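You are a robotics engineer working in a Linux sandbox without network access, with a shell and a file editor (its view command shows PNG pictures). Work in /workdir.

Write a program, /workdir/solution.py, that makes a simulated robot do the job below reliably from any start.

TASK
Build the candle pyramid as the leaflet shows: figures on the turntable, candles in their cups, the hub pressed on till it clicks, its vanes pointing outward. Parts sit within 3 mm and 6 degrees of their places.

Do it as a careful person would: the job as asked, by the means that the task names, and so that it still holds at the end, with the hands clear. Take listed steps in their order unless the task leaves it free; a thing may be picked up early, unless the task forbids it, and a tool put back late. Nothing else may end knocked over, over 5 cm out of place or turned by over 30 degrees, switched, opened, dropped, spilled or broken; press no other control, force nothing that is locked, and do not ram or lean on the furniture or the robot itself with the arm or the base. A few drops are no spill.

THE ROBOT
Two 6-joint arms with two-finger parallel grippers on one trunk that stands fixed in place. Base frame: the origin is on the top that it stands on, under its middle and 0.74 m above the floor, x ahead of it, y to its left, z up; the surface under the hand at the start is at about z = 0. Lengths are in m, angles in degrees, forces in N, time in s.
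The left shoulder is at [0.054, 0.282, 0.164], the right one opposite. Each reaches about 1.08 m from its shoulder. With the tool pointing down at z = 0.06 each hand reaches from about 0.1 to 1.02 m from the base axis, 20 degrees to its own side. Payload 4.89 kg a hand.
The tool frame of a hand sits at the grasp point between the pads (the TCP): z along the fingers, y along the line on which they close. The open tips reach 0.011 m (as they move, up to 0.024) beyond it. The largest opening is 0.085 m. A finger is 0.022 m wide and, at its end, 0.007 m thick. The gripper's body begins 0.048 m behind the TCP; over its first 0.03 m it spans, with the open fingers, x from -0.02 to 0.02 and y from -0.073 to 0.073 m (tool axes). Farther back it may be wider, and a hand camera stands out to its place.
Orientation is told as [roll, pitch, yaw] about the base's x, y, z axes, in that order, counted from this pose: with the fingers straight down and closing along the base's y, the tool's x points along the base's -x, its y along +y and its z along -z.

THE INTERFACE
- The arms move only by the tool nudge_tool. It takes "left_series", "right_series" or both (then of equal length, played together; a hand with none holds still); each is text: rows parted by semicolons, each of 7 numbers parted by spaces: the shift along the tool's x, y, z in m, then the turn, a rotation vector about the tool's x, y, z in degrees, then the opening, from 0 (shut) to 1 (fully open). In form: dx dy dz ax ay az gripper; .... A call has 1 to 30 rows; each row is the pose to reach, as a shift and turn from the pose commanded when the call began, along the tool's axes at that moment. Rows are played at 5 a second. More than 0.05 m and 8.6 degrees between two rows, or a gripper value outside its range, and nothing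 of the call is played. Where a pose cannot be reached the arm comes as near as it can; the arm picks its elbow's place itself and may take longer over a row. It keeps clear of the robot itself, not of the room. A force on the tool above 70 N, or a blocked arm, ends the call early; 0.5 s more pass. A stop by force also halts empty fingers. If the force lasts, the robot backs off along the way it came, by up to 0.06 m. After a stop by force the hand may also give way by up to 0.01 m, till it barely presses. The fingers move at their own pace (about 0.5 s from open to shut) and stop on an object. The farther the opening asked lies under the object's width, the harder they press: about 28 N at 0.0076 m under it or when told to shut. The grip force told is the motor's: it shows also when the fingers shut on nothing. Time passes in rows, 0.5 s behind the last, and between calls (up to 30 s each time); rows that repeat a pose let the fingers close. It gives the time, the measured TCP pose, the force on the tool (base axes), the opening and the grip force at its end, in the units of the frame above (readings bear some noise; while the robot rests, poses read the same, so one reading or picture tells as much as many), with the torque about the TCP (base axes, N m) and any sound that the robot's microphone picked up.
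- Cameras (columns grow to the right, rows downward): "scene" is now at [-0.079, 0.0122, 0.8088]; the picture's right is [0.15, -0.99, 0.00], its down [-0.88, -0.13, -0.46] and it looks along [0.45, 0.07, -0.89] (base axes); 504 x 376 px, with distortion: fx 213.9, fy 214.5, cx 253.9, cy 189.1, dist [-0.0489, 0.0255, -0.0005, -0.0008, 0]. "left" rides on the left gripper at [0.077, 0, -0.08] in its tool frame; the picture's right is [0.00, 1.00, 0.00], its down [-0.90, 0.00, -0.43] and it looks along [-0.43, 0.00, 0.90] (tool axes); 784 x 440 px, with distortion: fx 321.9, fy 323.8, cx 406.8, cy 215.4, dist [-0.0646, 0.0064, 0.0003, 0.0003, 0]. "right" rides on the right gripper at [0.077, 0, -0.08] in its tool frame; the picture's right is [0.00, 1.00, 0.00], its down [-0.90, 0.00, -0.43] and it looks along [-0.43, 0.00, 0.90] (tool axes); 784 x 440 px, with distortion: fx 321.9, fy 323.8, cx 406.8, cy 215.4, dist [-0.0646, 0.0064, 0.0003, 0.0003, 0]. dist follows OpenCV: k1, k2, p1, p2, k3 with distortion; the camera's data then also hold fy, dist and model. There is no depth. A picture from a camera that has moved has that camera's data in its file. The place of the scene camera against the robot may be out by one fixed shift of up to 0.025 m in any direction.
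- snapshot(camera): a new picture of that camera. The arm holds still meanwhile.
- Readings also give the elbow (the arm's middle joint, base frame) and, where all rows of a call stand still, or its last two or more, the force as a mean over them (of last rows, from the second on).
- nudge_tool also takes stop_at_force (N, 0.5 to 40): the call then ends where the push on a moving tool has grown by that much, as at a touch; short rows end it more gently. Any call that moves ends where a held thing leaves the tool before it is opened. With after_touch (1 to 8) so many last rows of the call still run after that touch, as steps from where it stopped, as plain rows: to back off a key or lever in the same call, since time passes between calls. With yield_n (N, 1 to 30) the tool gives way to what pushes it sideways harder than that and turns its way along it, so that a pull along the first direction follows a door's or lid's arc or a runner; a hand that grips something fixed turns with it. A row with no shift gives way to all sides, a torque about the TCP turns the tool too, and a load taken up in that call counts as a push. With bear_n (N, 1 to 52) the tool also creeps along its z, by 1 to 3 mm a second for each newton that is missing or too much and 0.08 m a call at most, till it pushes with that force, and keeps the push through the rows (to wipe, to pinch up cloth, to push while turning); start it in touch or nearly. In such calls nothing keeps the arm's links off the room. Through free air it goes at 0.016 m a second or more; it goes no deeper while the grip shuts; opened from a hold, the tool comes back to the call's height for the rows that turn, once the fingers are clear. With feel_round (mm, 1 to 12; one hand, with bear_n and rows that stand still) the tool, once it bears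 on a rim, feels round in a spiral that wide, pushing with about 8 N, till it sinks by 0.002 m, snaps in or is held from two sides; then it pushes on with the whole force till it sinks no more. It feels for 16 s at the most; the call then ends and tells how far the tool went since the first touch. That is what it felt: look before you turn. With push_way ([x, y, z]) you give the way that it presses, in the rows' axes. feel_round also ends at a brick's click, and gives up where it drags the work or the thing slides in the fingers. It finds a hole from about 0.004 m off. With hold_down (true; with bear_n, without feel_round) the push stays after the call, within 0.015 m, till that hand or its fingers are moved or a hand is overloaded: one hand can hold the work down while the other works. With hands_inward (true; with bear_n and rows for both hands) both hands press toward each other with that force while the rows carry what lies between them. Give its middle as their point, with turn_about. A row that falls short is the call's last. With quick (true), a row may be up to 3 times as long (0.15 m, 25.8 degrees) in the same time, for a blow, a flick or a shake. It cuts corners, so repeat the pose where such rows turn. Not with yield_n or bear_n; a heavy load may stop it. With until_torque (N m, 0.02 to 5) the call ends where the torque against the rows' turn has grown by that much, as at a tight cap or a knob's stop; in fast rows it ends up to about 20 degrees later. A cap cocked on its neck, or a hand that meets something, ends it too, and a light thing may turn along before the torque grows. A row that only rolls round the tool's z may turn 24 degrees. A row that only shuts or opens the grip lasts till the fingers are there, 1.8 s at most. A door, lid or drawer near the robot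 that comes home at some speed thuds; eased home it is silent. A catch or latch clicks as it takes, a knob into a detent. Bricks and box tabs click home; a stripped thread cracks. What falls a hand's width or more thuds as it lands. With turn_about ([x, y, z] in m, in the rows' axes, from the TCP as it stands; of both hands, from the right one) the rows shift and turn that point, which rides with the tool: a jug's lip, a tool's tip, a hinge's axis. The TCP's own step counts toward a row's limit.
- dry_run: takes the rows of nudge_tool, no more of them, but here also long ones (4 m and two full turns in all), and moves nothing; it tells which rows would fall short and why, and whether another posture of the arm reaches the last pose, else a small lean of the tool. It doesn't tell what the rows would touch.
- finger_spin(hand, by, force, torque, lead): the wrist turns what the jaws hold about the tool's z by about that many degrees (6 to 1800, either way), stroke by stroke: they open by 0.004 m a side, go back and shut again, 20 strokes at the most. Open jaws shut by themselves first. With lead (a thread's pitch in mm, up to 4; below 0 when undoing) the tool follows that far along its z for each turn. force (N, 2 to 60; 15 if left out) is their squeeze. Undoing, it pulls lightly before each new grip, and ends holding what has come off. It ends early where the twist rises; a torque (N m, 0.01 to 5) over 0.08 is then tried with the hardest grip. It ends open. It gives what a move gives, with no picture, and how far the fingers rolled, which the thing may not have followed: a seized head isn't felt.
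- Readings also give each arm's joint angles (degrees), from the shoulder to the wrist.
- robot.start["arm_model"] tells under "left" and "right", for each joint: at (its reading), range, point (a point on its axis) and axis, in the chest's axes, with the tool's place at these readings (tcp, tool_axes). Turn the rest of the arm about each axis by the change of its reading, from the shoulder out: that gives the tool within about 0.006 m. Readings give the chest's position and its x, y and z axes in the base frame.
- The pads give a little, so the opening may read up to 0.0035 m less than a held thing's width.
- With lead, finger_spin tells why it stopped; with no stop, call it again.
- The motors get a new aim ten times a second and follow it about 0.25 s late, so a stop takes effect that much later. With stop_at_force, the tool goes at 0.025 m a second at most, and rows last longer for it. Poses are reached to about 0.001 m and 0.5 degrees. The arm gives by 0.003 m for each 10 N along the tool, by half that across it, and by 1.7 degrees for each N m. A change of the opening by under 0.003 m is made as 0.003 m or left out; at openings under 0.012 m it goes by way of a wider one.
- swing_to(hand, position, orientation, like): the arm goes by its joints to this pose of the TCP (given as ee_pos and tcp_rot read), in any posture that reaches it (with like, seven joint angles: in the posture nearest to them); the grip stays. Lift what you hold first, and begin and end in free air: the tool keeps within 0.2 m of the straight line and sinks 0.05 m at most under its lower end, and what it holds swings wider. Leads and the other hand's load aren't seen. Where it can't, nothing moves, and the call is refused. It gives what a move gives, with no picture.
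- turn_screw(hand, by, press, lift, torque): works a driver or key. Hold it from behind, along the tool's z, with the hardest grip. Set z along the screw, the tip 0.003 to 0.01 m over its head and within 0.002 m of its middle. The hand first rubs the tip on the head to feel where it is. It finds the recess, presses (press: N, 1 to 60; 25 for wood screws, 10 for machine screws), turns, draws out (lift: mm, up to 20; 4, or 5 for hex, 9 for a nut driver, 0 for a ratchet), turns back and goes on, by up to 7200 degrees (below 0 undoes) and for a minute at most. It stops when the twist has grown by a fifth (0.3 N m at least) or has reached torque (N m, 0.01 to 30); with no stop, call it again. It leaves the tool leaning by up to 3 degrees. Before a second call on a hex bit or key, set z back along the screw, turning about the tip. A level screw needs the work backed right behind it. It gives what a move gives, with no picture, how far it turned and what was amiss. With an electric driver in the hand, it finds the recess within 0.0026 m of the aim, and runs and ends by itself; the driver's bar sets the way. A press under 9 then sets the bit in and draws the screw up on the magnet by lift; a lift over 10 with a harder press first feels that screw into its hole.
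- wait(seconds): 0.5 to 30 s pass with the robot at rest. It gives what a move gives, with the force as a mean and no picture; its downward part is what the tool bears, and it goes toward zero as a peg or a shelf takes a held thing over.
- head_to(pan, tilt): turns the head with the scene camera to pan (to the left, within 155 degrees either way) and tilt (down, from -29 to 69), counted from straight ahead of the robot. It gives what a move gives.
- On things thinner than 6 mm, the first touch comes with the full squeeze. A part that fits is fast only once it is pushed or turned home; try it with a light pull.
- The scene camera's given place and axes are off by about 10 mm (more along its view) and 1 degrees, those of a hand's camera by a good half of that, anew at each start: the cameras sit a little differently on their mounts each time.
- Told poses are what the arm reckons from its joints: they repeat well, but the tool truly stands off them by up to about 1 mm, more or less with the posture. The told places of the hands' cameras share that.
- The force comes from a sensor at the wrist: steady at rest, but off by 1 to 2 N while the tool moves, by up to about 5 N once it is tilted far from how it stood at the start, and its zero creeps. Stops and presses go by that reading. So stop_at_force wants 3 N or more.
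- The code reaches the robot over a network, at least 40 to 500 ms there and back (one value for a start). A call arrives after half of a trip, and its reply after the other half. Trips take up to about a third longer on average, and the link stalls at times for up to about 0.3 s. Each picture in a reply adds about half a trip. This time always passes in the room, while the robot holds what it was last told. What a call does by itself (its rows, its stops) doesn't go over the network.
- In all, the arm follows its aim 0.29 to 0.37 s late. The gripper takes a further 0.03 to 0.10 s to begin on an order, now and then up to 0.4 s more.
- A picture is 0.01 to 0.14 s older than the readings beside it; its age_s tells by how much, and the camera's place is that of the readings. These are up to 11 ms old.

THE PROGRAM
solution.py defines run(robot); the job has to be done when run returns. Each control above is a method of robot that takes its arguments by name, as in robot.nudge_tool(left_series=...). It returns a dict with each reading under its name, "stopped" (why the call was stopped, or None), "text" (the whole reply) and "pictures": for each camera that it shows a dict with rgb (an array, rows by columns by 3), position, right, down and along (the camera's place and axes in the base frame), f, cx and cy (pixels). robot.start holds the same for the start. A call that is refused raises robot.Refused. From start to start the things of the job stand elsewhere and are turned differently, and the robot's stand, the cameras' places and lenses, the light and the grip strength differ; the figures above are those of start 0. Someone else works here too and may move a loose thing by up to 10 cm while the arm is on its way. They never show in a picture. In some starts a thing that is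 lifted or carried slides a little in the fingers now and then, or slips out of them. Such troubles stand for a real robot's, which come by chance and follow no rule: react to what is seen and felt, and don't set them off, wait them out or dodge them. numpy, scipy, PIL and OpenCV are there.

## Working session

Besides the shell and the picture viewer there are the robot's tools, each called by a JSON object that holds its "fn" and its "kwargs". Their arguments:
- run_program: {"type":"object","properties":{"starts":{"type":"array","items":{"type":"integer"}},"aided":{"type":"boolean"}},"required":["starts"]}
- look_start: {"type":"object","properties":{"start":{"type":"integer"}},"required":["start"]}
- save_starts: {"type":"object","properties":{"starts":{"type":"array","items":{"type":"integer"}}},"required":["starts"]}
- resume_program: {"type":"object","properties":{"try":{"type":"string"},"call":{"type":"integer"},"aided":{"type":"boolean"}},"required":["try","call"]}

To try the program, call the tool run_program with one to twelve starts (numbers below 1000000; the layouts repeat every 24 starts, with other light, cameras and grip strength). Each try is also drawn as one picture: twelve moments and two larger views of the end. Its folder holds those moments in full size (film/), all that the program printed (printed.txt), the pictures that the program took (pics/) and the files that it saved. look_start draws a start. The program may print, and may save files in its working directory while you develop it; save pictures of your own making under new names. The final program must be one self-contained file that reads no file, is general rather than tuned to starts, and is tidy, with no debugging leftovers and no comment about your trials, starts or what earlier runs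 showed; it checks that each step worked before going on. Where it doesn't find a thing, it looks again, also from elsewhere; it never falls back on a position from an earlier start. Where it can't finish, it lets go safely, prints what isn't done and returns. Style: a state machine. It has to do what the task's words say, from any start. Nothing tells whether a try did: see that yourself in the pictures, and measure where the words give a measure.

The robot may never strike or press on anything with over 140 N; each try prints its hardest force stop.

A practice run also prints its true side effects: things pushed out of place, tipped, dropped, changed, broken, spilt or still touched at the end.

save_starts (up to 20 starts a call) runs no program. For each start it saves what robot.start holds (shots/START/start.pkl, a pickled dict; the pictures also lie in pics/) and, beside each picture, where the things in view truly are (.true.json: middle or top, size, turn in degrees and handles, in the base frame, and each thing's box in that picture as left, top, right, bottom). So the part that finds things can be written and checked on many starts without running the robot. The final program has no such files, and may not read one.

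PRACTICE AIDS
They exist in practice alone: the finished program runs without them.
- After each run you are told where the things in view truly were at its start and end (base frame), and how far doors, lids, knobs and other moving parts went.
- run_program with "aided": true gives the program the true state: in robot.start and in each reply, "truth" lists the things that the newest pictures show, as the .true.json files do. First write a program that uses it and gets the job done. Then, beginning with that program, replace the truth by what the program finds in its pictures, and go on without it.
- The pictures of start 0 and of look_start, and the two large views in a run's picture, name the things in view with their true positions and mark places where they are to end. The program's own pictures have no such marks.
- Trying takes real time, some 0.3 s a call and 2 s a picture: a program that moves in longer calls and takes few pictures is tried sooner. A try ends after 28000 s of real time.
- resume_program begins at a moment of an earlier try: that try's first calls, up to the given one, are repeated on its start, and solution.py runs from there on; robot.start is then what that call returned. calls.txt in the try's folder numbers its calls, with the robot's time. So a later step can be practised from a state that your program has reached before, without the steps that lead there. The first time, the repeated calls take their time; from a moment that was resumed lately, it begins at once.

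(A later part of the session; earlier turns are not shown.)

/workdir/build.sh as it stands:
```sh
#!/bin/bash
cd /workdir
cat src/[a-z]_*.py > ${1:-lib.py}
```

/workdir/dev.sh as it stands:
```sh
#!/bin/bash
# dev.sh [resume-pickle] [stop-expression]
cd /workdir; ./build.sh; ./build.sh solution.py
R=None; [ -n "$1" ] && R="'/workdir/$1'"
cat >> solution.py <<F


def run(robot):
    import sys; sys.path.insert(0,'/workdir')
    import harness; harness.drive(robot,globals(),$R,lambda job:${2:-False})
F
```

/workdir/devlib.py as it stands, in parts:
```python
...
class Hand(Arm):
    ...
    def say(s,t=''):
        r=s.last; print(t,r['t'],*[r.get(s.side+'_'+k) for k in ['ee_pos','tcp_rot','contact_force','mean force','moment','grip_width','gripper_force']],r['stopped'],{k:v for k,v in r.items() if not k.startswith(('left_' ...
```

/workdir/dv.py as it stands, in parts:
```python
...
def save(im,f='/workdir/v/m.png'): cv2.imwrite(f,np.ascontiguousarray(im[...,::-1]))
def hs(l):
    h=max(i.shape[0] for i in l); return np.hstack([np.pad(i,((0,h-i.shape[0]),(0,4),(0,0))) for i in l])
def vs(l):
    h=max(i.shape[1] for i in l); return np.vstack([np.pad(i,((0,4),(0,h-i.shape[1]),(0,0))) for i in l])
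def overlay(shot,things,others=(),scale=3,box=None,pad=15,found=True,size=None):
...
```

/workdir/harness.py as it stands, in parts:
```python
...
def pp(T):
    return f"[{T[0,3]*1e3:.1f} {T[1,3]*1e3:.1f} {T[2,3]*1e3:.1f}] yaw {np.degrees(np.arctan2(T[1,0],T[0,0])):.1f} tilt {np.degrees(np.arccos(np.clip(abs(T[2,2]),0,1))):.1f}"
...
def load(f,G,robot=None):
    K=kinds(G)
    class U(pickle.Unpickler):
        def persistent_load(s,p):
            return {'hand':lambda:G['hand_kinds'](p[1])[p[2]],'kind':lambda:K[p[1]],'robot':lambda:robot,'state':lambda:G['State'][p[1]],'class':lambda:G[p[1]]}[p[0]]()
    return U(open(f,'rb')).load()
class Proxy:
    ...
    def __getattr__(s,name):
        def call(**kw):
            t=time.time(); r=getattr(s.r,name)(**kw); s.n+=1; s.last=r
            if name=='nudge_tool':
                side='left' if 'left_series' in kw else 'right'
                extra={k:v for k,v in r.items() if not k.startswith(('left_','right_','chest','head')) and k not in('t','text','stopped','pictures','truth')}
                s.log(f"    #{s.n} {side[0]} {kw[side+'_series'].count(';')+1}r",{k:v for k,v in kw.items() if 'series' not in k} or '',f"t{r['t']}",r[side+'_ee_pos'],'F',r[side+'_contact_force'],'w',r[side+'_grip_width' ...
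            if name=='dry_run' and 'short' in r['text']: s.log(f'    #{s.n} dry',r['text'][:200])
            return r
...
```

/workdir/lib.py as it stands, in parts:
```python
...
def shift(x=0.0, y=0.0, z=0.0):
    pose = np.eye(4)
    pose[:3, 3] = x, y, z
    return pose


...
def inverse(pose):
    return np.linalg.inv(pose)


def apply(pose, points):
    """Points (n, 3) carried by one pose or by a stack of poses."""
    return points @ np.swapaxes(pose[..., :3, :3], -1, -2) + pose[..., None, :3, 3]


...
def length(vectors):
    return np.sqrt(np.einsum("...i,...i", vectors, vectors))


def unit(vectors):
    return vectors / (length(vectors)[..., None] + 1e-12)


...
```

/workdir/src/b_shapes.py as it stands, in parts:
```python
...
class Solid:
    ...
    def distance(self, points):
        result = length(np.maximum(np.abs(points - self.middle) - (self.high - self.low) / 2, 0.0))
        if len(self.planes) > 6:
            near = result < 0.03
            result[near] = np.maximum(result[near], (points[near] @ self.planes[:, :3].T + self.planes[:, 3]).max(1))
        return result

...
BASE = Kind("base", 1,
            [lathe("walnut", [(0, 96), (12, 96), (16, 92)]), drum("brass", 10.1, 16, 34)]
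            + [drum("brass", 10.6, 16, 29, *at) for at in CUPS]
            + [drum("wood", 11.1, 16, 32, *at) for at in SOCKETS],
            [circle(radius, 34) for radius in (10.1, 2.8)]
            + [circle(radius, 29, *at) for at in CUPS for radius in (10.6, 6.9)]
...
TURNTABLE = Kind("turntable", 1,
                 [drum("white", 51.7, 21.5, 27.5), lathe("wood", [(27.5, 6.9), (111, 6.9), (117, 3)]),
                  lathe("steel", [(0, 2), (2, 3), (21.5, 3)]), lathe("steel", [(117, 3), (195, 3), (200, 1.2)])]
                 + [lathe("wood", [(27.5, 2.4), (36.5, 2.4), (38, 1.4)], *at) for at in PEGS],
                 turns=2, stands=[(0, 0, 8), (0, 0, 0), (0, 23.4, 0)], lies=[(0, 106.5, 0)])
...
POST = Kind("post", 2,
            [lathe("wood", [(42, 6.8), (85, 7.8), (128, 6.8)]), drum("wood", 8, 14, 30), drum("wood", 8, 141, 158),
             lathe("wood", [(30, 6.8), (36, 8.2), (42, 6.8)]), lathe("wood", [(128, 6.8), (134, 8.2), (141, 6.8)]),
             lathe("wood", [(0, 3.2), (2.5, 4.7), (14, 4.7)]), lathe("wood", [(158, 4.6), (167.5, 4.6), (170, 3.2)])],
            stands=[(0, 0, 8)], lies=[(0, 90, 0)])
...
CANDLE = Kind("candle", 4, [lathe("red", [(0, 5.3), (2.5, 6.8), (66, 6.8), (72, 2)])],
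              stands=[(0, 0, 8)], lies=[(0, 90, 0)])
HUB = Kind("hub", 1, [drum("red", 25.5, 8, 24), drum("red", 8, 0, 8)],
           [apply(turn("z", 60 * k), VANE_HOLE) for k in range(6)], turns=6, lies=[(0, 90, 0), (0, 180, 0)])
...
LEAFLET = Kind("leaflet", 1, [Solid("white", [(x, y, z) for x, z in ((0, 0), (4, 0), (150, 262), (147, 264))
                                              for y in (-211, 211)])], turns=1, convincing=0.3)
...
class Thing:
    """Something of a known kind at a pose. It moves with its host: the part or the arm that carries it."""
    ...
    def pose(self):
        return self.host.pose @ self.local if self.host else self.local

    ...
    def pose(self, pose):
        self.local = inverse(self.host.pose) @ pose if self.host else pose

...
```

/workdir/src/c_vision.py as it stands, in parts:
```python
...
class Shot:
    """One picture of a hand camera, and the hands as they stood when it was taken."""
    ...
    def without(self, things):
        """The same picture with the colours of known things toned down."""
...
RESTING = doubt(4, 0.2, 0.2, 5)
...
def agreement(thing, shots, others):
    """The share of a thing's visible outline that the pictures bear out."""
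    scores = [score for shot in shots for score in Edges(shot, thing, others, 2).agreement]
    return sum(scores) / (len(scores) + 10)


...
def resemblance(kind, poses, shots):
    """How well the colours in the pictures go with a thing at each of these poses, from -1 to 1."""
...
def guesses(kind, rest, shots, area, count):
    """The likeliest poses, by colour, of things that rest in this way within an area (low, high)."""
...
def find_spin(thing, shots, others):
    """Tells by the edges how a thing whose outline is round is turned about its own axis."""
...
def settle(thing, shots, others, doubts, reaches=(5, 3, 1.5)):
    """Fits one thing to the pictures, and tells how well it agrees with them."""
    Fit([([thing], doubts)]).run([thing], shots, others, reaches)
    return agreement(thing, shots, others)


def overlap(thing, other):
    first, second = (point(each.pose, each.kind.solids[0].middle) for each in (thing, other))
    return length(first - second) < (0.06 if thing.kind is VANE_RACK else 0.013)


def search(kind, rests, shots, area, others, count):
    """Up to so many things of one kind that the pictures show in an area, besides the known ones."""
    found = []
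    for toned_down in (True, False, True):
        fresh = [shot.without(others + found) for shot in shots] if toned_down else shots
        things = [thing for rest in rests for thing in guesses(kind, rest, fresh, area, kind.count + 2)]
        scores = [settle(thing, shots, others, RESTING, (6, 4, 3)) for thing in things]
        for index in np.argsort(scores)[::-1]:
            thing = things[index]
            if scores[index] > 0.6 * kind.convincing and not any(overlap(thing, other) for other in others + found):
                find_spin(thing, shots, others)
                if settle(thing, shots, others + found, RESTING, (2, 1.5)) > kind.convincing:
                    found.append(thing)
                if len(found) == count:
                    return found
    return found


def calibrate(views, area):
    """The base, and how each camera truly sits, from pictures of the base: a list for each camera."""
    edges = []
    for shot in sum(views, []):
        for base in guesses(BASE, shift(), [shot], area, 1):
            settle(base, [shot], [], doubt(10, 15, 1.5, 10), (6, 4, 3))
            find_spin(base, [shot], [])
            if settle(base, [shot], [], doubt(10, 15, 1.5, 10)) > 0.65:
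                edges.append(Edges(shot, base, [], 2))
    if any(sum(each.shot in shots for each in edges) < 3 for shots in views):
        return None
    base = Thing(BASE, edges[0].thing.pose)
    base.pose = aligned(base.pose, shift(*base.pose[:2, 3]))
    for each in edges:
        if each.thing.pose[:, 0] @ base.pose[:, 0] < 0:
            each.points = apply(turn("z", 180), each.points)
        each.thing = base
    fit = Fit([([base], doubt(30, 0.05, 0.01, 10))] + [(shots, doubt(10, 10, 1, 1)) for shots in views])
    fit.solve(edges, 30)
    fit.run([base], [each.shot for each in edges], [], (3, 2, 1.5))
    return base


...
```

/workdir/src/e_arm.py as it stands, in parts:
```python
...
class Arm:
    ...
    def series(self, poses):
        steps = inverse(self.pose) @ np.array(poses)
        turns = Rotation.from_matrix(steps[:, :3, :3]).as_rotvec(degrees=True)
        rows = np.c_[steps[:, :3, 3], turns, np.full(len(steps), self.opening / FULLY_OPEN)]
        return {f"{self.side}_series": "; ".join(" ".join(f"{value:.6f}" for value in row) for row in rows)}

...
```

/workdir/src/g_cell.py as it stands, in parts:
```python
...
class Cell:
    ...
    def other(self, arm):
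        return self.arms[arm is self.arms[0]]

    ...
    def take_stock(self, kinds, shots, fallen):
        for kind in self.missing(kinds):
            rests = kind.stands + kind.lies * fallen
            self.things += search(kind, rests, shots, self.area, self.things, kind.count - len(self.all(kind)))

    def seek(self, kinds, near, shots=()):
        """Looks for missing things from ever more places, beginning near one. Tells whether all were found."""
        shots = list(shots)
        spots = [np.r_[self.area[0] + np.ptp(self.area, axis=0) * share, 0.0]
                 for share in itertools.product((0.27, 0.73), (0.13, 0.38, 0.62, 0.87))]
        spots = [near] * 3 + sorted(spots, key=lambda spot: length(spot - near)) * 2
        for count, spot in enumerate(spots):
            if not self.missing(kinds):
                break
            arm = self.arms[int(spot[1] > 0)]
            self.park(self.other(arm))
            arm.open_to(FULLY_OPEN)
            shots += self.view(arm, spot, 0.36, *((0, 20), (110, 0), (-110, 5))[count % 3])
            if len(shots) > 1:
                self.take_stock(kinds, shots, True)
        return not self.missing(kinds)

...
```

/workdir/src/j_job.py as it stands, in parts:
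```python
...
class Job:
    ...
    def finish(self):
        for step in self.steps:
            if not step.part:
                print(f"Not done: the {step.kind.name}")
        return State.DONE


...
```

```bash
cd /workdir; cut -c1-170 runs/011_start13/log.txt | head -50; cat >> dv.py <<'E'
import harness
def LJ(f): return harness.load(glob.glob(f)[0],vars(lib))
def LS(f):
    d=LJ(f); s=Shot(d['picture'],d['mount'],d['table'],d['hands']); s.rgb=d['picture']['rgb']; s.job=d['job']; s.side=d['side']; s.truth=d['truth']; return s
def byname(job): 
    for t in job.cell.things: print(t.kind.name,pp(t.pose))
E
python3 - <<'E'
from dv import *
job=LJ('runs/011_start13/job_*APPROACH.pkl'); byname(job); print(job.cell.area)
E
```

```text
SURVEY #0  real 0 cpu 0
    #1 r 4r  t1.6 [0.6208, -0.2047, 0.3401] F [0.3, 0.1, -0.5] w 0.0852  {"right joints allow a turn about the tool's z of": [160.0, -180.0]} (0.9s)
    #2 l 4r  t3.1 [0.5483, 0.3232, 0.3404] F [-0.6, 0.7, -0.2] w 0.0852  {"left joints allow a turn about the tool's z of": [170.0, -180.0]} (0.8s)
    #4 l 13r  t6.5 [0.5485, 0.3238, 0.5998] F [0.4, 0.4, -0.7] w 0.0852  {"left joints allow a turn about the tool's z of": [170.0, -180.0]} (1.6s)
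    #6 r 13r  t9.9 [0.3707, -0.099, 0.3958] F [0.7, 0.1, 0.5] w 0.0852  {"right joints allow a turn about the tool's z of": [150.0, -190.0]} (1.9s)
    #7 look r [370.9 -99.5 395.8] yaw -179.9 tilt 21.7
    #9 r 13r  t13.5 [0.3699, -0.3593, 0.3962] F [0.2, 0.7, 0.6] w 0.0852  {"right joints allow a turn about the tool's z of": [180.0, -160.0]} (2.4s)
    #10 look r [370.3 -360.1 396.1] yaw 179.9 tilt 22.2
    #12 r 18r  t18.1 [0.1844, 0.0171, 0.3725] F [0.2, -0.1, 0.2] w 0.0852  {"right joints allow a turn about the tool's z of": [190.0, -150.0]} (1.9s)
    #13 look r [184.8 16.6 372.5] yaw -104.9 tilt 0.1
    #15 r 12r  t21.5 [0.3532, -0.076, 0.3153] F [-0.8, 0.3, -0.2] w 0.0852  {"right joints allow a turn about the tool's z of": [240.0, -100.0]} (1.5s)
    #16 look r [353.4 -76.9 315.5] yaw -80.1 tilt 0.1
    #18 r 16r  t25.7 [0.3274, 0.0288, 0.2937] F [-0.2, -0.4, 0.0] w 0.0852  {"right joints allow a turn about the tool's z of": [290.0, -50.0]} (1.8s)
    #19 look r [327.8 28.1 293.7] yaw -10.2 tilt 19.5
    #21 r 20r  t30.7 [0.3191, -0.0671, 0.2981] F [0.1, 0.2, 0.0] w 0.0852  {"right joints allow a turn about the tool's z of": [220.0, -130.0]} (2.3s)
    #22 look r [319.5 -67.8 298.1] yaw -99.7 tilt 0.3
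    #24 r 21r  t35.9 [0.3444, 0.0234, 0.2937] F [-0.3, -0.2, 0.3] w 0.0852  {"right joints allow a turn about the tool's z of": [120.0, -220.0]} (2.9s)
    #25 look r [344.7 22.9 293.8] yaw 159.6 tilt 19.9
    #27 r 19r  t43.8 [0.4509, -0.35, 0.5789] F [-0.2, 0.4, 0.0] w 0.0852  {"right joints allow a turn about the tool's z of": [180.0, -160.0]} (2.2s)
    #29 l 16r  t47.8 [0.3693, 0.0975, 0.3962] F [-0.1, 0.5, 1.0] w 0.0852  {"left joints allow a turn about the tool's z of": [180.0, -160.0]} (2.1s)
    #30 look l [369.8 97.3 396.1] yaw 160.1 tilt 21.8
    #32 l 13r  t51.5 [0.3702, 0.3555, 0.3958] F [-0.4, -0.2, 1.2] w 0.0852  {"left joints allow a turn about the tool's z of": [150.0, -200.0]} (1.7s)
    #33 look l [370.6 355.5 395.5] yaw 159.9 tilt 22.3
    #35 l 19r  t56.7 [0.2774, -0.0241, 0.3719] F [0.7, 0.5, -0.7] w 0.0852  {"left joints allow a turn about the tool's z of": [100.0, -240.0]} (2.1s)
    #36 look l [277.7 -24.2 371.6] yaw 65.2 tilt 0.1
    #38 l 11r  t59.8 [0.3873, 0.1114, 0.3163] F [0.0, 0.0, 0.2] w 0.0852  {"left joints allow a turn about the tool's z of": [80.0, -270.0]} (1.3s)
    #39 look l [387.9 111.1 315.9] yaw 59.6 tilt 0.3
    #41 l 13r  t63.4 [0.4246, 0.0376, 0.3581] F [-0.5, 0.1, -0.5] w 0.0852  {"left joints allow a turn about the tool's z of": [30.0, -310.0]} (1.9s)
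    #42 look l [424.6 37.6 358.1] yaw 10.3 tilt 5.1
    #44 l 13r  t67.0 [0.3824, 0.1048, 0.298] F [0.3, 0.4, -0.4] w 0.0852  {"left joints allow a turn about the tool's z of": [80.0, -260.0]} (1.6s)
    #45 look l [382.8 104.4 297.8] yaw 59.7 tilt 0.3
    #47 l 26r  t73.2 [0.3434, 0.0252, 0.2941] F [0.2, 0.3, 1.9] w 0.0852  {"left joints allow a turn about the tool's z of": [220.0, -120.0]} (2.6s)
    #48 look l [343.7 25.0 293.9] yaw -159.9 tilt 19.8
    #49 l 5r  t94.4 [0.3433, 0.0252, 0.2941] F [-0.1, 0.4, 2.1] w 0.0852  {"left joints allow a turn about the tool's z of": [220.0, -120.0]} (9.0s)
    #51 l 9r  t97.0 [0.3383, 0.0224, 0.3456] F [-0.5, 0.3, 1.1] w 0.0852  {"left joints allow a turn about the tool's z of": [200.0, -140.0]} (1.0s)
    #52 look l [338.7 22.4 345.5] yaw -180.0 tilt 20.1
CHOOSE #52  real 95 cpu 32
APPROACH #52 turntable real 95 cpu 32
    #53 l 5r  t108.2 [0.3384, 0.0224, 0.3456] F [-0.4, 0.2, 1.1] w 0.0279  {"left joints allow a turn about the tool's z of": [200.0, -140.0]} (3.9s)
    #54 l 5r  t111.2 [0.3384, 0.0224, 0.3456] F [-0.6, 0.3, 1.1] w 0.0279  {"left joints allow a turn about the tool's z of": [200.0, -140.0]} (1.4s)
    #55 dry left hand would fall short: row 14, 15, 16, 17, 18 (row 14: joint 6 at its end (1 is at the shoulder); short by 0.005 m and 62.0 degrees; another posture of t
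    #56 dry left hand would fall short: row 14, 15, 16, 17, 18 (row 14: joint 6 at its end (1 is at the shoulder); short by 0.004 m and 56.0 degrees; another posture of t
    #57 dry left hand would fall short: row 14, 15, 16, 17, 18 (row 14: joint 6 at its end (1 is at the shoulder); short by 0.004 m and 56.0 degrees; another posture of t
PRINT APPROACH: there is no way to take the turntable
RECOVER #57 turntable real 105 cpu 36
FINISH #57 turntable real 105 cpu 36
PRINT Not done: the turntable
PRINT Not done: the snowman
PRINT Not done: the fir
PRINT Not done: the post
base [335.2 22.3 -0.0] yaw 95.4 tilt 0.0
turntable [89.8 169.7 0.4] yaw 82.7 tilt 23.9
leaflet [518.1 154.5 1.4] yaw -0.3 tilt 0.5
hub [91.8 -237.7 -0.3] yaw 7.7 tilt 0.2
candle [364.0 275.0 7.7] yaw -8.0 tilt 0.1
candle [369.3 320.1 7.7] yaw -19.3 tilt 0.1
candle [358.3 229.4 7.6] yaw -23.6 tilt 0.2
candle [352.9 183.9 7.7] yaw -2.3 tilt 0.2
post [380.2 412.7 8.1] yaw -11.8 tilt 0.2
long rack [364.8 296.3 0.9] yaw 83.4 tilt 1.1
vane rack [426.7 -183.6 0.9] yaw 91.4 tilt 1.1
vane rack [240.3 -184.0 0.8] yaw 90.4 tilt 1.6
block [154.9 150.1 -0.0] yaw 0.0 tilt 0.1
crossbar [456.5 -317.2 -0.3] yaw -1.2 tilt 0.1
fir [461.8 168.8 -0.1] yaw -14.0 tilt 0.1
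snowman [166.3 335.1 0.0] yaw -8.7 tilt 0.1
vane [426.1 -184.9 17.3] yaw 1.0 tilt 16.3
vane [239.2 -185.3 17.1] yaw -0.6 tilt 16.3
vane [424.4 -122.8 17.6] yaw 1.0 tilt 16.5
vane [427.6 -246.5 17.6] yaw 1.1 tilt 16.4
vane [239.2 -246.4 17.6] yaw -1.3 tilt 16.3
vane [239.2 -122.7 17.3] yaw -1.0 tilt 16.2
post [382.6 243.7 8.6] yaw 78.4 tilt 89.6
[[-0.08 -0.56]
 [ 0.73  0.63]]
```

```bash
cd /workdir && python3 - <<'E'
p='src/e_arm.py'; s=open(p).read()
s=s.replace('''        rows = np.c_[steps''','''        for before, row in itertools.pairwise(turns):
            if length(row - before) > 180:
                row -= 360 * unit(row)
        rows = np.c_[steps''')
open(p,'w').write(s)
p='harness.py'; s=open(p).read()
s=s.replace("('left_','right_','chest','head')","('left_','right_','chest','head','left j','right j')")
open(p,'w').write(s)
p='src/j_job.py'; s=open(p).read()
s=s.replace('''        for step in self.steps:
            if not step.part:
                print(f"Not done: the {step.kind.name}")
''','''        left = [step.kind.name for step in self.steps if not step.part]
        print(f"Not in place: {', '.join(left)}." if left else "The pyramid is built.")
''')
open(p,'w').write(s)
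E
cat >> dv.py <<'E'
def survey_shots(run):
    job=LJ(f'runs/{run}*/job_*CHOOSE.pkl') if 0 else harness.load(sorted(glob.glob(f'runs/{run}/job_*CHOOSE.pkl'))[0],vars(lib))
    n=sorted(glob.glob(f'runs/{run}/job_*CHOOSE.pkl'))[0].split('_')[-2]
    S=[LS(f) for f in sorted(glob.glob(f'runs/{run}/shot_*.pkl')) if f[-8:-4]<=n]
    for s in S: s.pose=s.told@job.cell.arms[s.side=='left'].mount
    return job,S
E
./dev.sh; python3 - <<'E'
from dv import *
job,S=survey_shots('011_start13'); c=job.cell; W=[t for t in c.things if t.kind in (BASE,LEAFLET,TURNTABLE,HUB,CANDLE)]
for g in guesses(POST,POST.stands[0],[s.without(W) for s in S],c.area,10):
    print(pp(g.pose),resemblance(POST,g.pose[None],S),settle(g,S,W,RESTING,(6,4,3)),pp(g.pose))
P=Thing(POST,shift(.374,.367,.008)); print(resemblance(POST,P.pose[None],S),agreement(P,S,W),[round(float(agreement(P,[s],W)),2) for s in S])
save(vs([hs([overlay(s,[P],W,size=(200,200),pad=30) for s in S[i:i+7]]) for i in (0,7)]))
E
```

```text
[380.3 413.2 8.0] yaw -15.0 tilt 0.0 [0.3588] 0.7256620377072749 [380.3 412.6 8.1] yaw -15.7 tilt 0.2
[377.3 278.3 8.0] yaw -5.0 tilt 0.0 [0.2635] 0.15831238893715896 [377.8 277.9 8.0] yaw -2.9 tilt 0.6
[350.5 318.5 8.0] yaw 10.0 tilt 0.0 [0.2534] 0.1771920980240372 [351.1 321.7 7.9] yaw 3.0 tilt 0.3
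[376.2 370.0 8.0] yaw 10.0 tilt 0.0 [0.2474] 0.7042068240293762 [375.0 366.5 8.3] yaw 10.3 tilt 0.2
[381.4 428.7 8.0] yaw -15.0 tilt 0.0 [0.2469] 0.7311826957961178 [380.3 412.9 8.1] yaw -19.5 tilt 0.2
[397.8 -148.1 8.0] yaw 15.0 tilt 0.0 [0.2253] 0.15622529546601888 [398.7 -148.7 8.0] yaw 14.7 tilt 0.4
[346.4 283.4 8.0] yaw 15.0 tilt 0.0 [0.276] 0.15361082618063565 [346.8 285.8 7.9] yaw 18.6 tilt 0.7
[374.2 236.1 8.0] yaw -15.0 tilt 0.0 [0.2232] 0.1797398602035247 [372.9 234.2 8.0] yaw -10.5 tilt 0.3
[383.4 326.7 8.0] yaw -15.0 tilt 0.0 [0.2066] 0.18628836639339805 [382.0 326.9 8.0] yaw -14.8 tilt 0.5
[399.9 -108.9 8.0] yaw 15.0 tilt 0.0 [0.1925] 0.18117483411968627 [400.2 -107.8 8.0] yaw 13.6 tilt 0.2
[0.1985] 0.5663485048179092 [0.59, 0.0, 0.49, 0.36, 0.42, 0.31, 0.34, 0.63, 0.55, 0.0, 0.0, 0.71, 0.0, 0.32, 0.55]
```

View /workdir/v/m.png

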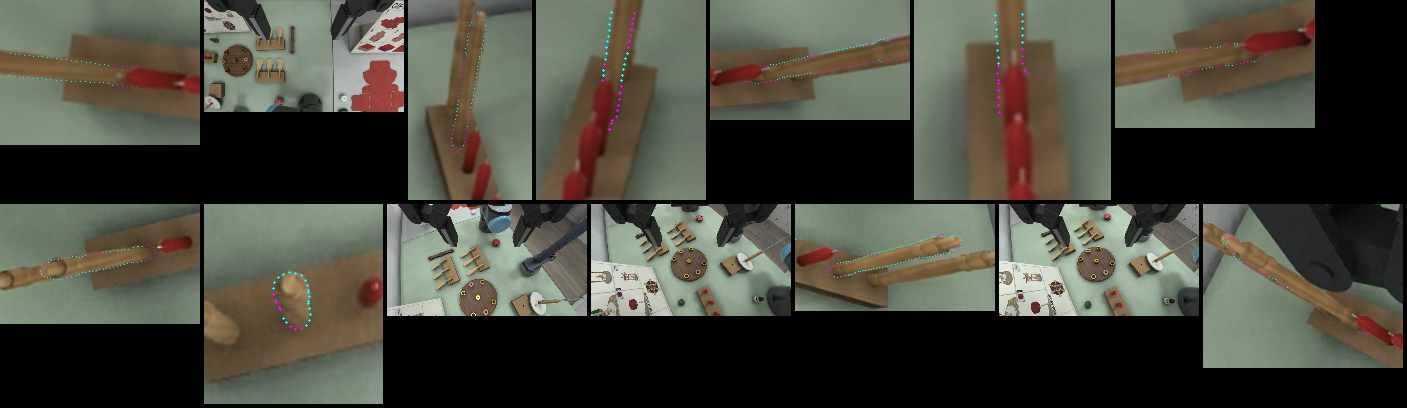

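```bash
cd /workdir && python3 - <<'E'
p='src/c_vision.py'; s=open(p).read()
a=s.index('def overlap('); b=s.index('def calibrate(')
s=s[:a]+'''def overlap(thing, other):
    middle = apply(inverse(other.pose) @ thing.pose, thing.kind.solids[0].middle[None])
    return other.kind.solids[0].distance(middle)[0] < 0.005


def search(kind, rests, shots, area, others, count):
    """Up to so many things of one kind that the pictures show in an area, besides the known ones."""
    found = []
    reaches = (20, 12, 6, 4, 3) if kind is LEAFLET else (6, 4, 3)
    for toned_down, spare in ((True, 2), (False, 2), (True, 10)):
        fresh = [shot.without(others + found) for shot in shots] if toned_down else shots
        things = [thing for rest in rests for thing in guesses(kind, rest, fresh, area, kind.count + spare)]
        scores = [settle(thing, shots, others + found, RESTING, reaches) for thing in things]
        for index in np.argsort(scores)[::-1]:
            thing = things[index]
            if scores[index] > 0.6 * kind.convincing and not any(overlap(thing, other) for other in others + found):
                find_spin(thing, shots, others)
                if settle(thing, shots, others + found, RESTING, (2, 1.5)) > kind.convincing:
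                    found.append(thing)
                if len(found) == count:
                    return found
    return found


'''+s[b:]
open(p,'w').write(s)
p='src/g_cell.py'; s=open(p).read()
s=s.replace("self.take_stock(kinds, shots, True)","self.take_stock(kinds, shots, not self.floor or count > 5)")
open(p,'w').write(s)
E
./dev.sh; export OMP_NUM_THREADS=1; (python3 t3.py 14 9 7 >/tmp/a 2>&1 & python3 t3.py 5 13 20 > /tmp/b 2>&1; wait; cat /tmp/a /tmp/b | sed 's/ e[0-9.]*//g; s/ | /,/g')
```

```text
start 14
  leaflet 3.0s  0.59 ;  turntable 2.9s  0.84;  hub 0.3s  0.93 ;  candle 0.5s  0.64,0.66,0.65,0.65;  post 3.2s  0.75,0.71;  long rack 0.9s  0.52 ;  vane rack 0.7s  0.83 ,0.78 ;  block 0.5s  0.90 ;  crossbar 3.0s  0.90;  fir 0.3s  0.83;  snowman 0.6s  0.64;  vane 2.1s  0.85,0.85,0.83,0.83,0.83,0.79;
start 9
  leaflet 2.8s  0.83 ;  turntable 2.8s  0.85;  hub 0.5s  0.87 ;  candle 0.6s  0.69,0.70,0.71,0.69;  post 2.0s  0.67,0.61;  long rack 1.0s  0.60 ;  vane rack 1.1s  0.80 ,0.79 ;  block 0.6s  0.92 ;  crossbar 3.3s  0.85;  fir 0.3s  0.85;  snowman 1.0s  0.65;  vane 6.7s  0.87,0.86,0.81,0.79,0.78,0.74;
start 7
  leaflet 3.2s  0.84 ;  turntable 13.4s MISSING ;  hub 0.3s  0.95 ;  candle 0.7s  0.72,0.71,0.73,0.67;  post 3.3s  0.83,0.78;  long rack 1.0s  0.65 ;  vane rack 0.8s  0.79 ,0.71 ;  block 0.5s  0.74 ;  crossbar 3.2s  0.81;  fir 0.3s  0.86;  snowman 0.6s  0.68;  vane 2.2s  0.89,0.86,0.85,0.85,0.84,0.82;
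start 5
  leaflet 3.0s  0.83 ;  turntable 1.5s  0.88;  hub 0.3s  0.96 ;  candle 0.5s  0.71,0.70,0.68,0.67;  post 0.9s  0.79,0.78;  long rack 0.9s  0.55 ;  vane rack 0.6s  0.84 ,0.74 ;  block 0.4s  0.95 ;  crossbar 2.8s  0.95;  fir 0.2s  0.81;  snowman 0.6s  0.65;  vane 1.9s  0.91,0.90,0.87,0.87,0.85,0.84;
start 13
  leaflet 2.6s  0.88 ;  turntable 2.8s  0.92;  hub 0.3s  0.92 ;  candle 0.6s  0.77,0.74,0.70,0.74;  post 3.5s  0.82,0.72;  long rack 1.2s  0.49 ;  vane rack 1.6s  0.84 ,0.79 ;  block 0.4s  0.91 ;  crossbar 3.7s  0.93;  fir 0.3s  0.84;  snowman 0.5s  0.69;  vane 2.6s  0.90,0.88,0.88,0.86,0.83,0.82;
start 20
  leaflet 3.3s  0.83 ;  turntable 2.5s  0.90;  hub 0.3s  0.94 ;  candle 0.7s  0.70,0.70,0.68,0.68;  post 1.1s  0.75,0.75;  long rack 4.0s MISSING ;  vane rack 0.8s  0.85 ,0.82 ;  block 0.5s  0.95 ;  crossbar 3.3s  0.92;  fir 0.3s  0.82;  snowman 0.7s  0.68;  vane 10.5s  0.89,0.89,0.88,0.87,0.85,0.84;
```

{"fn": "run_program", "kwargs": {"starts": [13], "aided": true}}

```text
start 13: the program ran to its end; ended at 458 s after 250 calls; force stops 0; side effects: cp beam is still touched; picture: runs/012_start13/film.png
truly, at the start (base frame, m): pyramid base middle [0.335, 0.022, 0.017], turned -85.0 degrees; turntable middle [0.051, 0.18, 0.093], turned -97.0 degrees; turned fir middle [0.461, 0.169, 0.028], turned -164.0 degrees; snowman middle [0.166, 0.335, 0.023], turned 124.0 degrees; turned post middle [0.38, 0.412, 0.093], turned -97.0 degrees; turned post middle [0.374, 0.367, 0.093], turned -97.0 degrees; small candle middle [0.369, 0.321, 0.044], turned -97.0 degrees; small candle middle [0.363, 0.275, 0.044], turned -97.0 degrees; small candle middle [0.358, 0.23, 0.044], turned -97.0 degrees; small candle middle [0.353,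 0.184, 0.044], turned -97.0 degrees; crossbar middle [0.456, -0.317, 0.006], turned -1.0 degrees; fan vane middle [0.29, -0.123, 0.018], turned 0.0 degrees; fan vane middle [0.29, -0.185, 0.018], turned 0.0 degrees; fan vane middle [0.29, -0.247, 0.018], turned 0.0 degrees; fan vane middle [0.475, -0.121, 0.018], turned 1.0 degrees; fan vane middle [0.477, -0.183, 0.018], turned 1.0 degrees
truly, at the end (base frame, m): pyramid base middle [0.335, 0.022, 0.017], turned -85.0 degrees; turntable middle [0.335, 0.022, 0.116], turned 96.0 degrees; turned fir middle [0.368, 0.026, 0.071], turned -51.0 degrees; snowman middle [0.302, 0.019, 0.066], turned 8.0 degrees; turned post middle [0.342, -0.049, 0.101], turned 40.0 degrees; turned post middle [0.328, 0.094, 0.101], turned 139.0 degrees; small candle middle [0.369, 0.321, 0.044], turned -97.0 degrees; small candle middle [0.363, 0.275, 0.044], turned -97.0 degrees; small candle middle [0.358, 0.23, 0.044], turned -97.0 degrees; small candle middle [0.353, 0.184, 0.044], turned -97.0 degrees; crossbar middle [0.409, -0.36, 0.006], turned 3.0 degrees; fan vane middle [0.29, -0.123, 0.018], turned 0.0 degrees; fan vane middle [0.29, -0.185, 0.018], turned 0.0 degrees; fan vane middle [0.29, -0.247, 0.018], turned 0.0 degrees; fan vane middle [0.475, -0.121, 0.018], turned 1.0 degrees; fan vane middle [0.477, -0.183, 0.018], turned 1.0 degrees
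GRIP: the crossbar is not where it was
Not in place: crossbar, candle, candle, candle, candle, hub, vane, vane, vane, vane, vane, vane.
done 5 calls 250 real 406 cpu 57
```

```bash
cd /workdir; sed -n '/^GRIP.*turntable/,/^GRIP.*fir/p' runs/012_start13/log.txt | grep -v 'look \|agree base' | sed "s/{'stop_at_force': \([0-9]*\)}/f\1/; s/stopped in row \([0-9]*\) ([a-z]* hand): the force.*asked.*/FSTOP \1/; s/([0-9.]*s)//" | cut -c1-130; grep -v '#\|agree' runs/012_start13/log.txt | tail -n +8; tail -12 runs/012_start13/log.txt
```

```text
GRIP #57 turntable real 113 cpu 38
      agree turntable 0.95 [89.8 168.8 0.1] yaw 82.3 tilt 23.8
    #59 l 17r f8 t127.0 [0.024, 0.1819, 0.1702] F [0.3, -0.3, 1.0] w 0.0279   
      agree turntable 0.93 [89.7 168.7 -0.1] yaw 82.2 tilt 23.7
    #61 l 4r f8 t128.7 [0.0248, 0.182, 0.169] F [-0.7, -0.5, 0.2] w 0.0279   
    #62 l 5r  t130.6 [0.0249, 0.182, 0.1691] F [-0.5, -0.2, 0.6] w 0.0056   
    #63 l 11r f8 t133.5 [0.0244, 0.1818, 0.2092] F [0.2, 0.1, -1.1] w 0.0056   
CARRY #63 turntable real 121 cpu 39
    #65 l 30r  t140.4 [0.3165, 0.0245, 0.2831] F [1.7, 0.8, -1.0] w 0.0056   
    #66 l 7r  t142.5 [0.3263, 0.0276, 0.2408] F [1.9, 0.6, -1.0] w 0.0056   
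    #68 r 23r  t148.9 [0.2714, -0.0404, 0.1145] F [-1.2, -1.1, -1.9] w 0.0852   
LINE_UP #68 turntable real 134 cpu 40
      agree turntable 0.87 [335.3 21.9 60.0] yaw -84.5 tilt 0.3
      off seat [ 0.41 -0.15 44.03] [-0.2 -0.2  0.2] change [-0.7  0.2 -1.1] [-0.1 -0.2 -0.3]
    #71 l 8r f4 t151.7 [0.3266, 0.0268, 0.218] F [2.5, 0.7, -0.6] w 0.0056   
      agree turntable 0.91 [333.1 21.5 37.0] yaw -84.4 tilt 0.4
      off seat [-1.66 -0.43 21.05] [0.1 0.4 0.2] change [ 0.  -0.3 -0.3] [-0.   0.  -0.1]
    #74 l 4r f4 t153.8 [0.327, 0.0282, 0.2178] F [2.1, 0.7, -1.1] w 0.0056   
      agree turntable 0.91 [335.5 21.7 36.9] yaw -84.9 tilt 0.3
      off seat [ 0.88 -0.23 21.  ] [-0.2 -0.2 -0.2] change [ 0.1 -0.1  0.2] [-0. -0. -0.]
    #77 l 4r f4 t155.8 [0.3267, 0.0269, 0.2179] F [2.2, 0.5, -0.6] w 0.0056   
      agree turntable 0.91 [334.4 21.8 36.7] yaw -84.4 tilt 0.2
      off seat [-2.100e-01 -2.000e-02  2.079e+01] [ 0.2 -0.   0.3] change [0. 0. 0.] [ 0. -0. -0.]
    #80 l 4r f4 t157.8 [0.3273, 0.0281, 0.2173] F [1.0, 0.9, -1.0] w 0.0056   
INSERT #80 turntable real 150 cpu 41
    #81 l 26r f4 t163.4 [0.327, 0.0282, 0.1966] F [1.9, 1.1, -0.2] w 0.0056 FSTOP 25
      agree turntable 0.92 [334.9 22.0 15.4] yaw -84.9 tilt 0.1
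      off seat [ 0.24  0.07 -0.59] [-0.1 -0.1 -0.4] change [ 0.6 -0.3 -0.5] [0.  0.2 0.1]
RELEASE #83 turntable real 156 cpu 41
    #84 l 5r  t165.8 [0.327, 0.0282, 0.1966] F [1.6, 1.0, -0.7] w 0.0148   
    #85 l 17r f8 t169.9 [0.2895, 0.0596, 0.2463] F [1.5, 1.2, -1.0] w 0.0148   
      agree turntable 0.96 [334.8 22.0 15.4] yaw -84.9 tilt 0.1
      off seat [ 0.2  -0.   -0.52] [-0.1  0.1 -0.4] change [-0.1  0.   0.1] [ 0.1 -0.   0. ]
CHOOSE #87 turntable real 161 cpu 42
APPROACH #87 snowman real 161 cpu 42
    #89 r 23r  t176.2 [0.4495, -0.349, 0.5802] F [-0.4, -0.1, -0.2] w 0.0852   
    #91 l 20r  t181.0 [0.4495, 0.3508, 0.5794] F [0.7, 0.2, -0.2] w 0.0148   
    #92 l 5r  t183.6 [0.4495, 0.3508, 0.5794] F [0.6, 0.6, -0.2] w 0.0468   
    #94 l 23r  t189.0 [0.1893, 0.2972, 0.087] F [0.1, 0.4, 0.7] w 0.0468   
GRIP #94 snowman real 170 cpu 43
      agree snowman 0.53 [166.6 333.7 0.1] yaw -13.6 tilt 0.2
    #96 l 16r f8 t193.1 [0.1707, 0.3261, 0.0272] F [-0.4, 0.2, 1.3] w 0.0468   
      agree snowman 0.46 [168.2 330.6 0.9] yaw -13.6 tilt 0.8
    #98 l 4r f8 t194.8 [0.1722, 0.3236, 0.0284] F [-0.3, -0.2, 0.2] w 0.0468   
    #99 l 5r  t196.7 [0.1722, 0.3236, 0.0283] F [-0.2, 0.1, 0.2] w 0.0244   
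    #100 l 10r f8 t199.4 [0.1724, 0.3235, 0.0681] F [-0.6, 0.4, -0.1] w 0.0244   
CARRY #100 snowman real 177 cpu 43
    #102 l 24r  t205.2 [0.2916, 0.0187, 0.1055] F [1.3, 0.2, -1.4] w 0.0244   
    #104 r 27r  t211.9 [0.3795, -0.0254, 0.1426] F [0.0, -0.4, -0.5] w 0.0852   
LINE_UP #104 snowman real 187 cpu 44
      agree turntable 0.93 [334.8 21.4 15.6] yaw -84.8 tilt 0.1
      agree snowman 0.53 [304.7 19.3 77.8] yaw -130.5 tilt 1.0
      off seat [ 2.85  0.73 34.7 ] [ 0.5 -0.8  0. ] change [-2.6 -0.3  2.1] [-0.2 -1.   0.4]
    #107 l 8r f4 t214.9 [0.2894, 0.018, 0.0848] F [0.6, 0.0, -1.3] w 0.0244   
      agree turntable 0.91 [335.0 21.2 15.8] yaw -85.0 tilt 0.2
      agree snowman 0.48 [302.0 18.1 56.9] yaw -131.4 tilt 1.7
      off seat [-0.1  -0.33 13.66] [ 0.4  1.8 -0. ] change [ 0.1  0.1 -0.3] [-0.2  1.7  1.1]
    #110 l 4r f4 t216.9 [0.2889, 0.019, 0.0847] F [0.2, 0.1, -1.6] w 0.0244   
      agree turntable 0.92 [335.1 21.0 15.8] yaw -85.0 tilt 0.3
      agree snowman 0.51 [302.7 18.8 57.0] yaw -131.6 tilt 1.7
      off seat [ 0.61  0.56 13.72] [ 0.1 -1.5  0. ] change [-0.4 -0.1  0.6] [ 0.5 -1.8 -0. ]
    #113 l 4r f4 t218.9 [0.2887, 0.0177, 0.0848] F [0.9, -0.3, -1.7] w 0.0244   
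      agree turntable 0.90 [335.1 21.0 15.9] yaw -85.1 tilt 0.4
      agree snowman 0.55 [301.7 17.4 56.6] yaw -131.7 tilt 0.7
      off seat [-0.42 -0.95 13.39] [-0.4 -0.  -0. ] change [-0.  -0.3 -0.1] [0.1 0.  0. ]
    #116 l 4r f4 t220.9 [0.2894, 0.0186, 0.0846] F [0.4, 0.1, -1.7] w 0.0244   
      agree turntable 0.90 [335.2 21.0 15.9] yaw -85.1 tilt 0.5
      agree snowman 0.54 [302.4 18.8 56.5] yaw -131.8 tilt 0.2
      off seat [ 0.18  0.44 13.32] [ 0.2  0.2 -0. ] change [0.1 0.2 0. ] [0.  0.  0.1]
    #119 l 4r f4 t223.1 [0.2885, 0.0183, 0.0847] F [0.5, -0.2, -1.4] w 0.0244   
INSERT #119 snowman real 205 cpu 45
    #120 l 19r f4 t227.2 [0.2882, 0.0183, 0.0701] F [1.2, 0.1, -0.7] w 0.0244 FSTOP 18
      agree turntable 0.88 [335.5 21.0 15.9] yaw -84.3 tilt 2.1
      agree snowman 0.46 [300.1 18.3 42.5] yaw -131.9 tilt 4.2
      off seat [-1.56  0.48  0.25] [ 0.5  6.2 -0. ] change [ 0.9  0.1 -0.9] [-0.4  4.3  0.4]
RELEASE #122 snowman real 210 cpu 46
    #123 l 5r  t229.9 [0.2882, 0.0183, 0.0701] F [1.0, 0.0, -1.1] w 0.0331   
    #124 l 16r f8 t233.8 [0.2544, 0.0167, 0.1312] F [0.8, 0.3, -1.4] w 0.0331   
      agree turntable 0.94 [335.4 21.1 15.8] yaw -84.3 tilt 1.8
      agree snowman 0.65 [301.3 18.3 41.8] yaw -132.0 tilt 1.5
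      off seat [-0.36  0.31 -0.41] [-0.1  0.4 -0. ] change [ 0.3  1.1 -0.7] [ 5.8 -1.2  0.1]
CHOOSE #126 snowman real 216 cpu 46
APPROACH #126 fir real 216 cpu 46
    #128 r 27r  t240.5 [0.4505, -0.3491, 0.58] F [0.1, 0.1, -0.3] w 0.0852   
    #130 l 23r  t246.1 [0.4489, 0.3503, 0.5798] F [0.2, -0.2, -1.0] w 0.0331   
    #131 l 5r  t248.2 [0.4489, 0.3503, 0.5797] F [0.0, -0.2, -0.9] w 0.0504   
    #133 l 21r  t253.2 [0.448, 0.1271, 0.0903] F [0.3, -0.4, -0.1] w 0.0504   
GRIP #133 fir real 226 cpu 47
      off seat [-0.1  -0.33 13.66] [ 0.4  1.8 -0. ] change [ 0.1  0.1 -0.3] [-0.2  1.7  1.1]
      off seat [ 0.61  0.56 13.72] [ 0.1 -1.5  0. ] change [-0.4 -0.1  0.6] [ 0.5 -1.8 -0. ]
      off seat [-0.42 -0.95 13.39] [-0.4 -0.  -0. ] change [-0.  -0.3 -0.1] [0.1 0.  0. ]
      off seat [ 0.18  0.44 13.32] [ 0.2  0.2 -0. ] change [0.1 0.2 0. ] [0.  0.  0.1]
      off seat [-1.56  0.48  0.25] [ 0.5  6.2 -0. ] change [ 0.9  0.1 -0.9] [-0.4  4.3  0.4]
      off seat [-0.36  0.31 -0.41] [-0.1  0.4 -0. ] change [ 0.3  1.1 -0.7] [ 5.8 -1.2  0.1]
      off seat [-1.43 -0.52 35.81] [-0.7 -0.6 -0. ] change [-0.5  0.3  0.4] [-0.4  0.5  0.1]
      off seat [-0.5   0.17 12.83] [ 0.3 -0.3  0. ] change [-0.2 -0.2  0.1] [-0.1 -0.  -0.1]
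      off seat [ 0.02 -0.78 -0.25] [ 0.1 -0.9  0. ] change [ 0.3 -0.1  0.2] [-0.2 -0.  -0.3]
      off seat [ 0.21 -0.42 -0.35] [ 0.2 -0.3 -0. ] change [-0.3  0.2 -0.1] [-0.6  0.1  0.2]
      off seat [ 0.92 -1.24 41.31] [-0.4 -0.5 -0. ] change [-2.  -0.4 -0.4] [ 0.1 -0.6  0.1]
      off seat [ 0.94  0.07 19.29] [ 0.1 -0.3 -0. ] change [-0.1 -0.   0. ] [0.3 0.  1.1]
      off seat [-0.24 -0.37 18.16] [-0.1  0.2  0. ] change [ 0.1 -0.2 -0.1] [0.6 0.  2.1]
      off seat [-0.01 -0.02  0.49] [ 0.1 -0.1 -0. ] change [-0.3  0.4  0.2] [-0.1 -0.   0.8]
      off seat [ 0.29 -0.07  0.38] [ 0.1 -0.1 -0. ] change [-0.1 -0.3 -0.1] [-0.   0.  -0.5]
      off seat [-1.52 -0.   41.33] [0.2 0.4 0. ] change [-2.3  0.2  1. ] [ 0.2 -0.7  0.5]
      off seat [ 0.78  0.69 19.33] [ 0.3 -0.2 -0. ] change [ 0.1 -0.2 -0.3] [0.6 0.1 2.2]
      off seat [ 0.09 -0.87 19.31] [-0.3  0.1  0. ] change [-0.1 -0.2 -0. ] [0.3 0.  1.1]
      off seat [-0.44  0.92 18.32] [ 0.1 -0.1 -0. ] change [0.2 0.  0.1] [ 0.1 -0.   0.5]
      off seat [ 0.72 -0.09 19.28] [ 0.1 -0.1 -0. ] change [-0.   0.1 -0.2] [-0.   0.   0.1]
      off seat [-1.4  -0.77 16.44] [-0.   0.3  0. ] change [-0.2 -0.1  0.2] [0.2 0.  0.4]
      off seat [ 0.38 -0.19 19.08] [-0.3 -0.3 -0. ] change [ 0.1 -0.1  0.1] [ 0.1 -0.   0.2]
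      off seat [0.12 0.1  0.47] [ 0.1 -0.1 -0. ] change [ 0.1  0.3 -0.2] [0.6 0.  2.6]
      off seat [0.01 0.06 0.41] [-0.1 -0.1 -0. ] change [-0.   0.1 -0.1] [ 0.   0.1 -0.4]
PRINT GRIP: the crossbar is not where it was
PRINT Not in place: crossbar, candle, candle, candle, candle, hub, vane, vane, vane, vane, vane, vane.
    #245 r 5r  t448.2 [0.4497, -0.3491, 0.58] F [-0.3, 0.5, 0.3] w 0.0472   (1.4s)
    #247 r 20r  t453.0 [0.4557, -0.3166, 0.0966] F [-0.3, 0.2, -0.1] w 0.0472   (2.6s)
GRIP #247 crossbar real 402 cpu 56
    #248 look r [456.1 -317.1 96.7] yaw 179.0 tilt 0.3
      agree crossbar 0.94 [456.5 -316.9 -0.0] yaw -1.2 tilt 0.2
    #249 r 18r {'stop_at_force': 8} t457.5 [0.4559, -0.3167, 0.0273] F [-0.8, 0.4, 3.1] w 0.0472   (2.4s)
    #250 look r [456.1 -317.5 26.9] yaw 179.0 tilt 0.5
      agree crossbar 0.00 [456.5 -316.6 -0.0] yaw -1.2 tilt 0.2
PRINT GRIP: the crossbar is not where it was
RECOVER #250 crossbar real 406 cpu 57
FINISH #250 crossbar real 406 cpu 57
PRINT Not in place: crossbar, candle, candle, candle, candle, hub, vane, vane, vane, vane, vane, vane.
```

```bash
cd /workdir && cat > lg.sh <<'E'
#!/bin/bash
# lg.sh run from to  : compact log between call numbers
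awk -v a=$2 -v b=$3 'match($0,/#[0-9]+/){n=substr($0,RSTART+1,RLENGTH-1)+0} n>=a&&n<=b' runs/$1*/log.txt | grep -v "${4:-look [lr]\|agree base}" | sed "s/{'stop_at_force': \([0-9]*\)}/f\1/; s/stopped in row \([0-9]*\) ([a-z]* hand): the force on the tool changed[^{]*/FSTOP \1 /; s/([0-9.]*s)//; s/^ *//" | cut -c1-200
E
chmod +x lg.sh; ./lg.sh 012 212 236 'agree\|look r'
```

```text
#212 look l [343.9 -51.1 212.5] yaw -24.5 tilt 14.8
off seat [-1.52 -0.   41.33] [0.2 0.4 0. ] change [-2.3  0.2  1. ] [ 0.2 -0.7  0.5]
#213 l 8r f4 t406.8 [0.3442, -0.0502, 0.1904] F [-0.2, 0.6, 0.7] w 0.016   
#215 look l [344.6 -50.6 190.3] yaw -24.4 tilt 14.4
off seat [ 0.78  0.69 19.33] [ 0.3 -0.2 -0. ] change [ 0.1 -0.2 -0.3] [0.6 0.1 2.2]
#216 l 4r f4 t408.7 [0.3442, -0.0501, 0.1903] F [0.3, 0.2, 0.6] w 0.016   
#218 look l [344.8 -50.7 190.2] yaw -24.6 tilt 14.4
off seat [ 0.09 -0.87 19.31] [-0.3  0.1  0. ] change [-0.1 -0.2 -0. ] [0.3 0.  1.1]
#219 l 4r f4 t410.7 [0.3434, -0.0499, 0.1892] F [0.7, 0.4, 0.9] w 0.016   
#221 look l [343.5 -50.1 189.3] yaw -24.5 tilt 14.4
off seat [-0.44  0.92 18.32] [ 0.1 -0.1 -0. ] change [0.2 0.  0.1] [ 0.1 -0.   0.5]
#222 l 4r f4 t412.7 [0.3445, -0.0506, 0.1904] F [-0.3, 0.4, 0.5] w 0.016   
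#224 look l [344.6 -50.8 190.1] yaw -24.4 tilt 14.4
off seat [ 0.72 -0.09 19.28] [ 0.1 -0.1 -0. ] change [-0.   0.1 -0.2] [-0.   0.   0.1]
#225 l 4r f4 t414.6 [0.3436, -0.051, 0.1903] F [-0.1, 0.3, 0.3] w 0.016   
INSERT #225 post real 371 cpu 55
#226 l 24r f4 t416.4 [0.3439, -0.051, 0.1876] F [0.5, 0.5, 1.3] w 0.016 FSTOP 6 {'stopped in row 6 (left hand)': "the force on the tool changed by as much as was asked; the commanded pose now lies on 
#228 look l [344.2 -51.2 187.4] yaw -24.5 tilt 14.8
off seat [-1.4  -0.77 16.44] [-0.   0.3  0. ] change [-0.2 -0.1  0.2] [0.2 0.  0.4]
#229 l 3r f8 t418.2 [0.3439, -0.0496, 0.1904] F [-0.3, 0.7, 0.9] w 0.016   
LINE_UP #229 post real 376 cpu 55
#231 look l [344.1 -49.9 190.1] yaw -24.6 tilt 14.1
off seat [ 0.38 -0.19 19.08] [-0.3 -0.3 -0. ] change [ 0.1 -0.1  0.1] [ 0.1 -0.   0.2]
#232 l 4r f4 t420.2 [0.3441, -0.0503, 0.1901] F [-0.3, 0.7, 0.5] w 0.016   
INSERT #232 post real 380 cpu 55
#233 l 25r f4 t425.1 [0.3439, -0.0504, 0.1718] F [-0.3, 0.3, 1.7] w 0.016 FSTOP 22 {'stopped in row 22 (left hand)': "the force on the tool changed by as much as was asked; the commanded pose now lies
#235 look l [344.3 -50.3 171.4] yaw -24.5 tilt 14.4
off seat [0.12 0.1  0.47] [ 0.1 -0.1 -0. ] change [ 0.1  0.3 -0.2] [0.6 0.  2.6]
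RELEASE #235 post real 385 cpu 55
#236 l 5r  t427.2 [0.3439, -0.0504, 0.1717] F [-0.3, 0.6, 1.1] w 0.0244   
```

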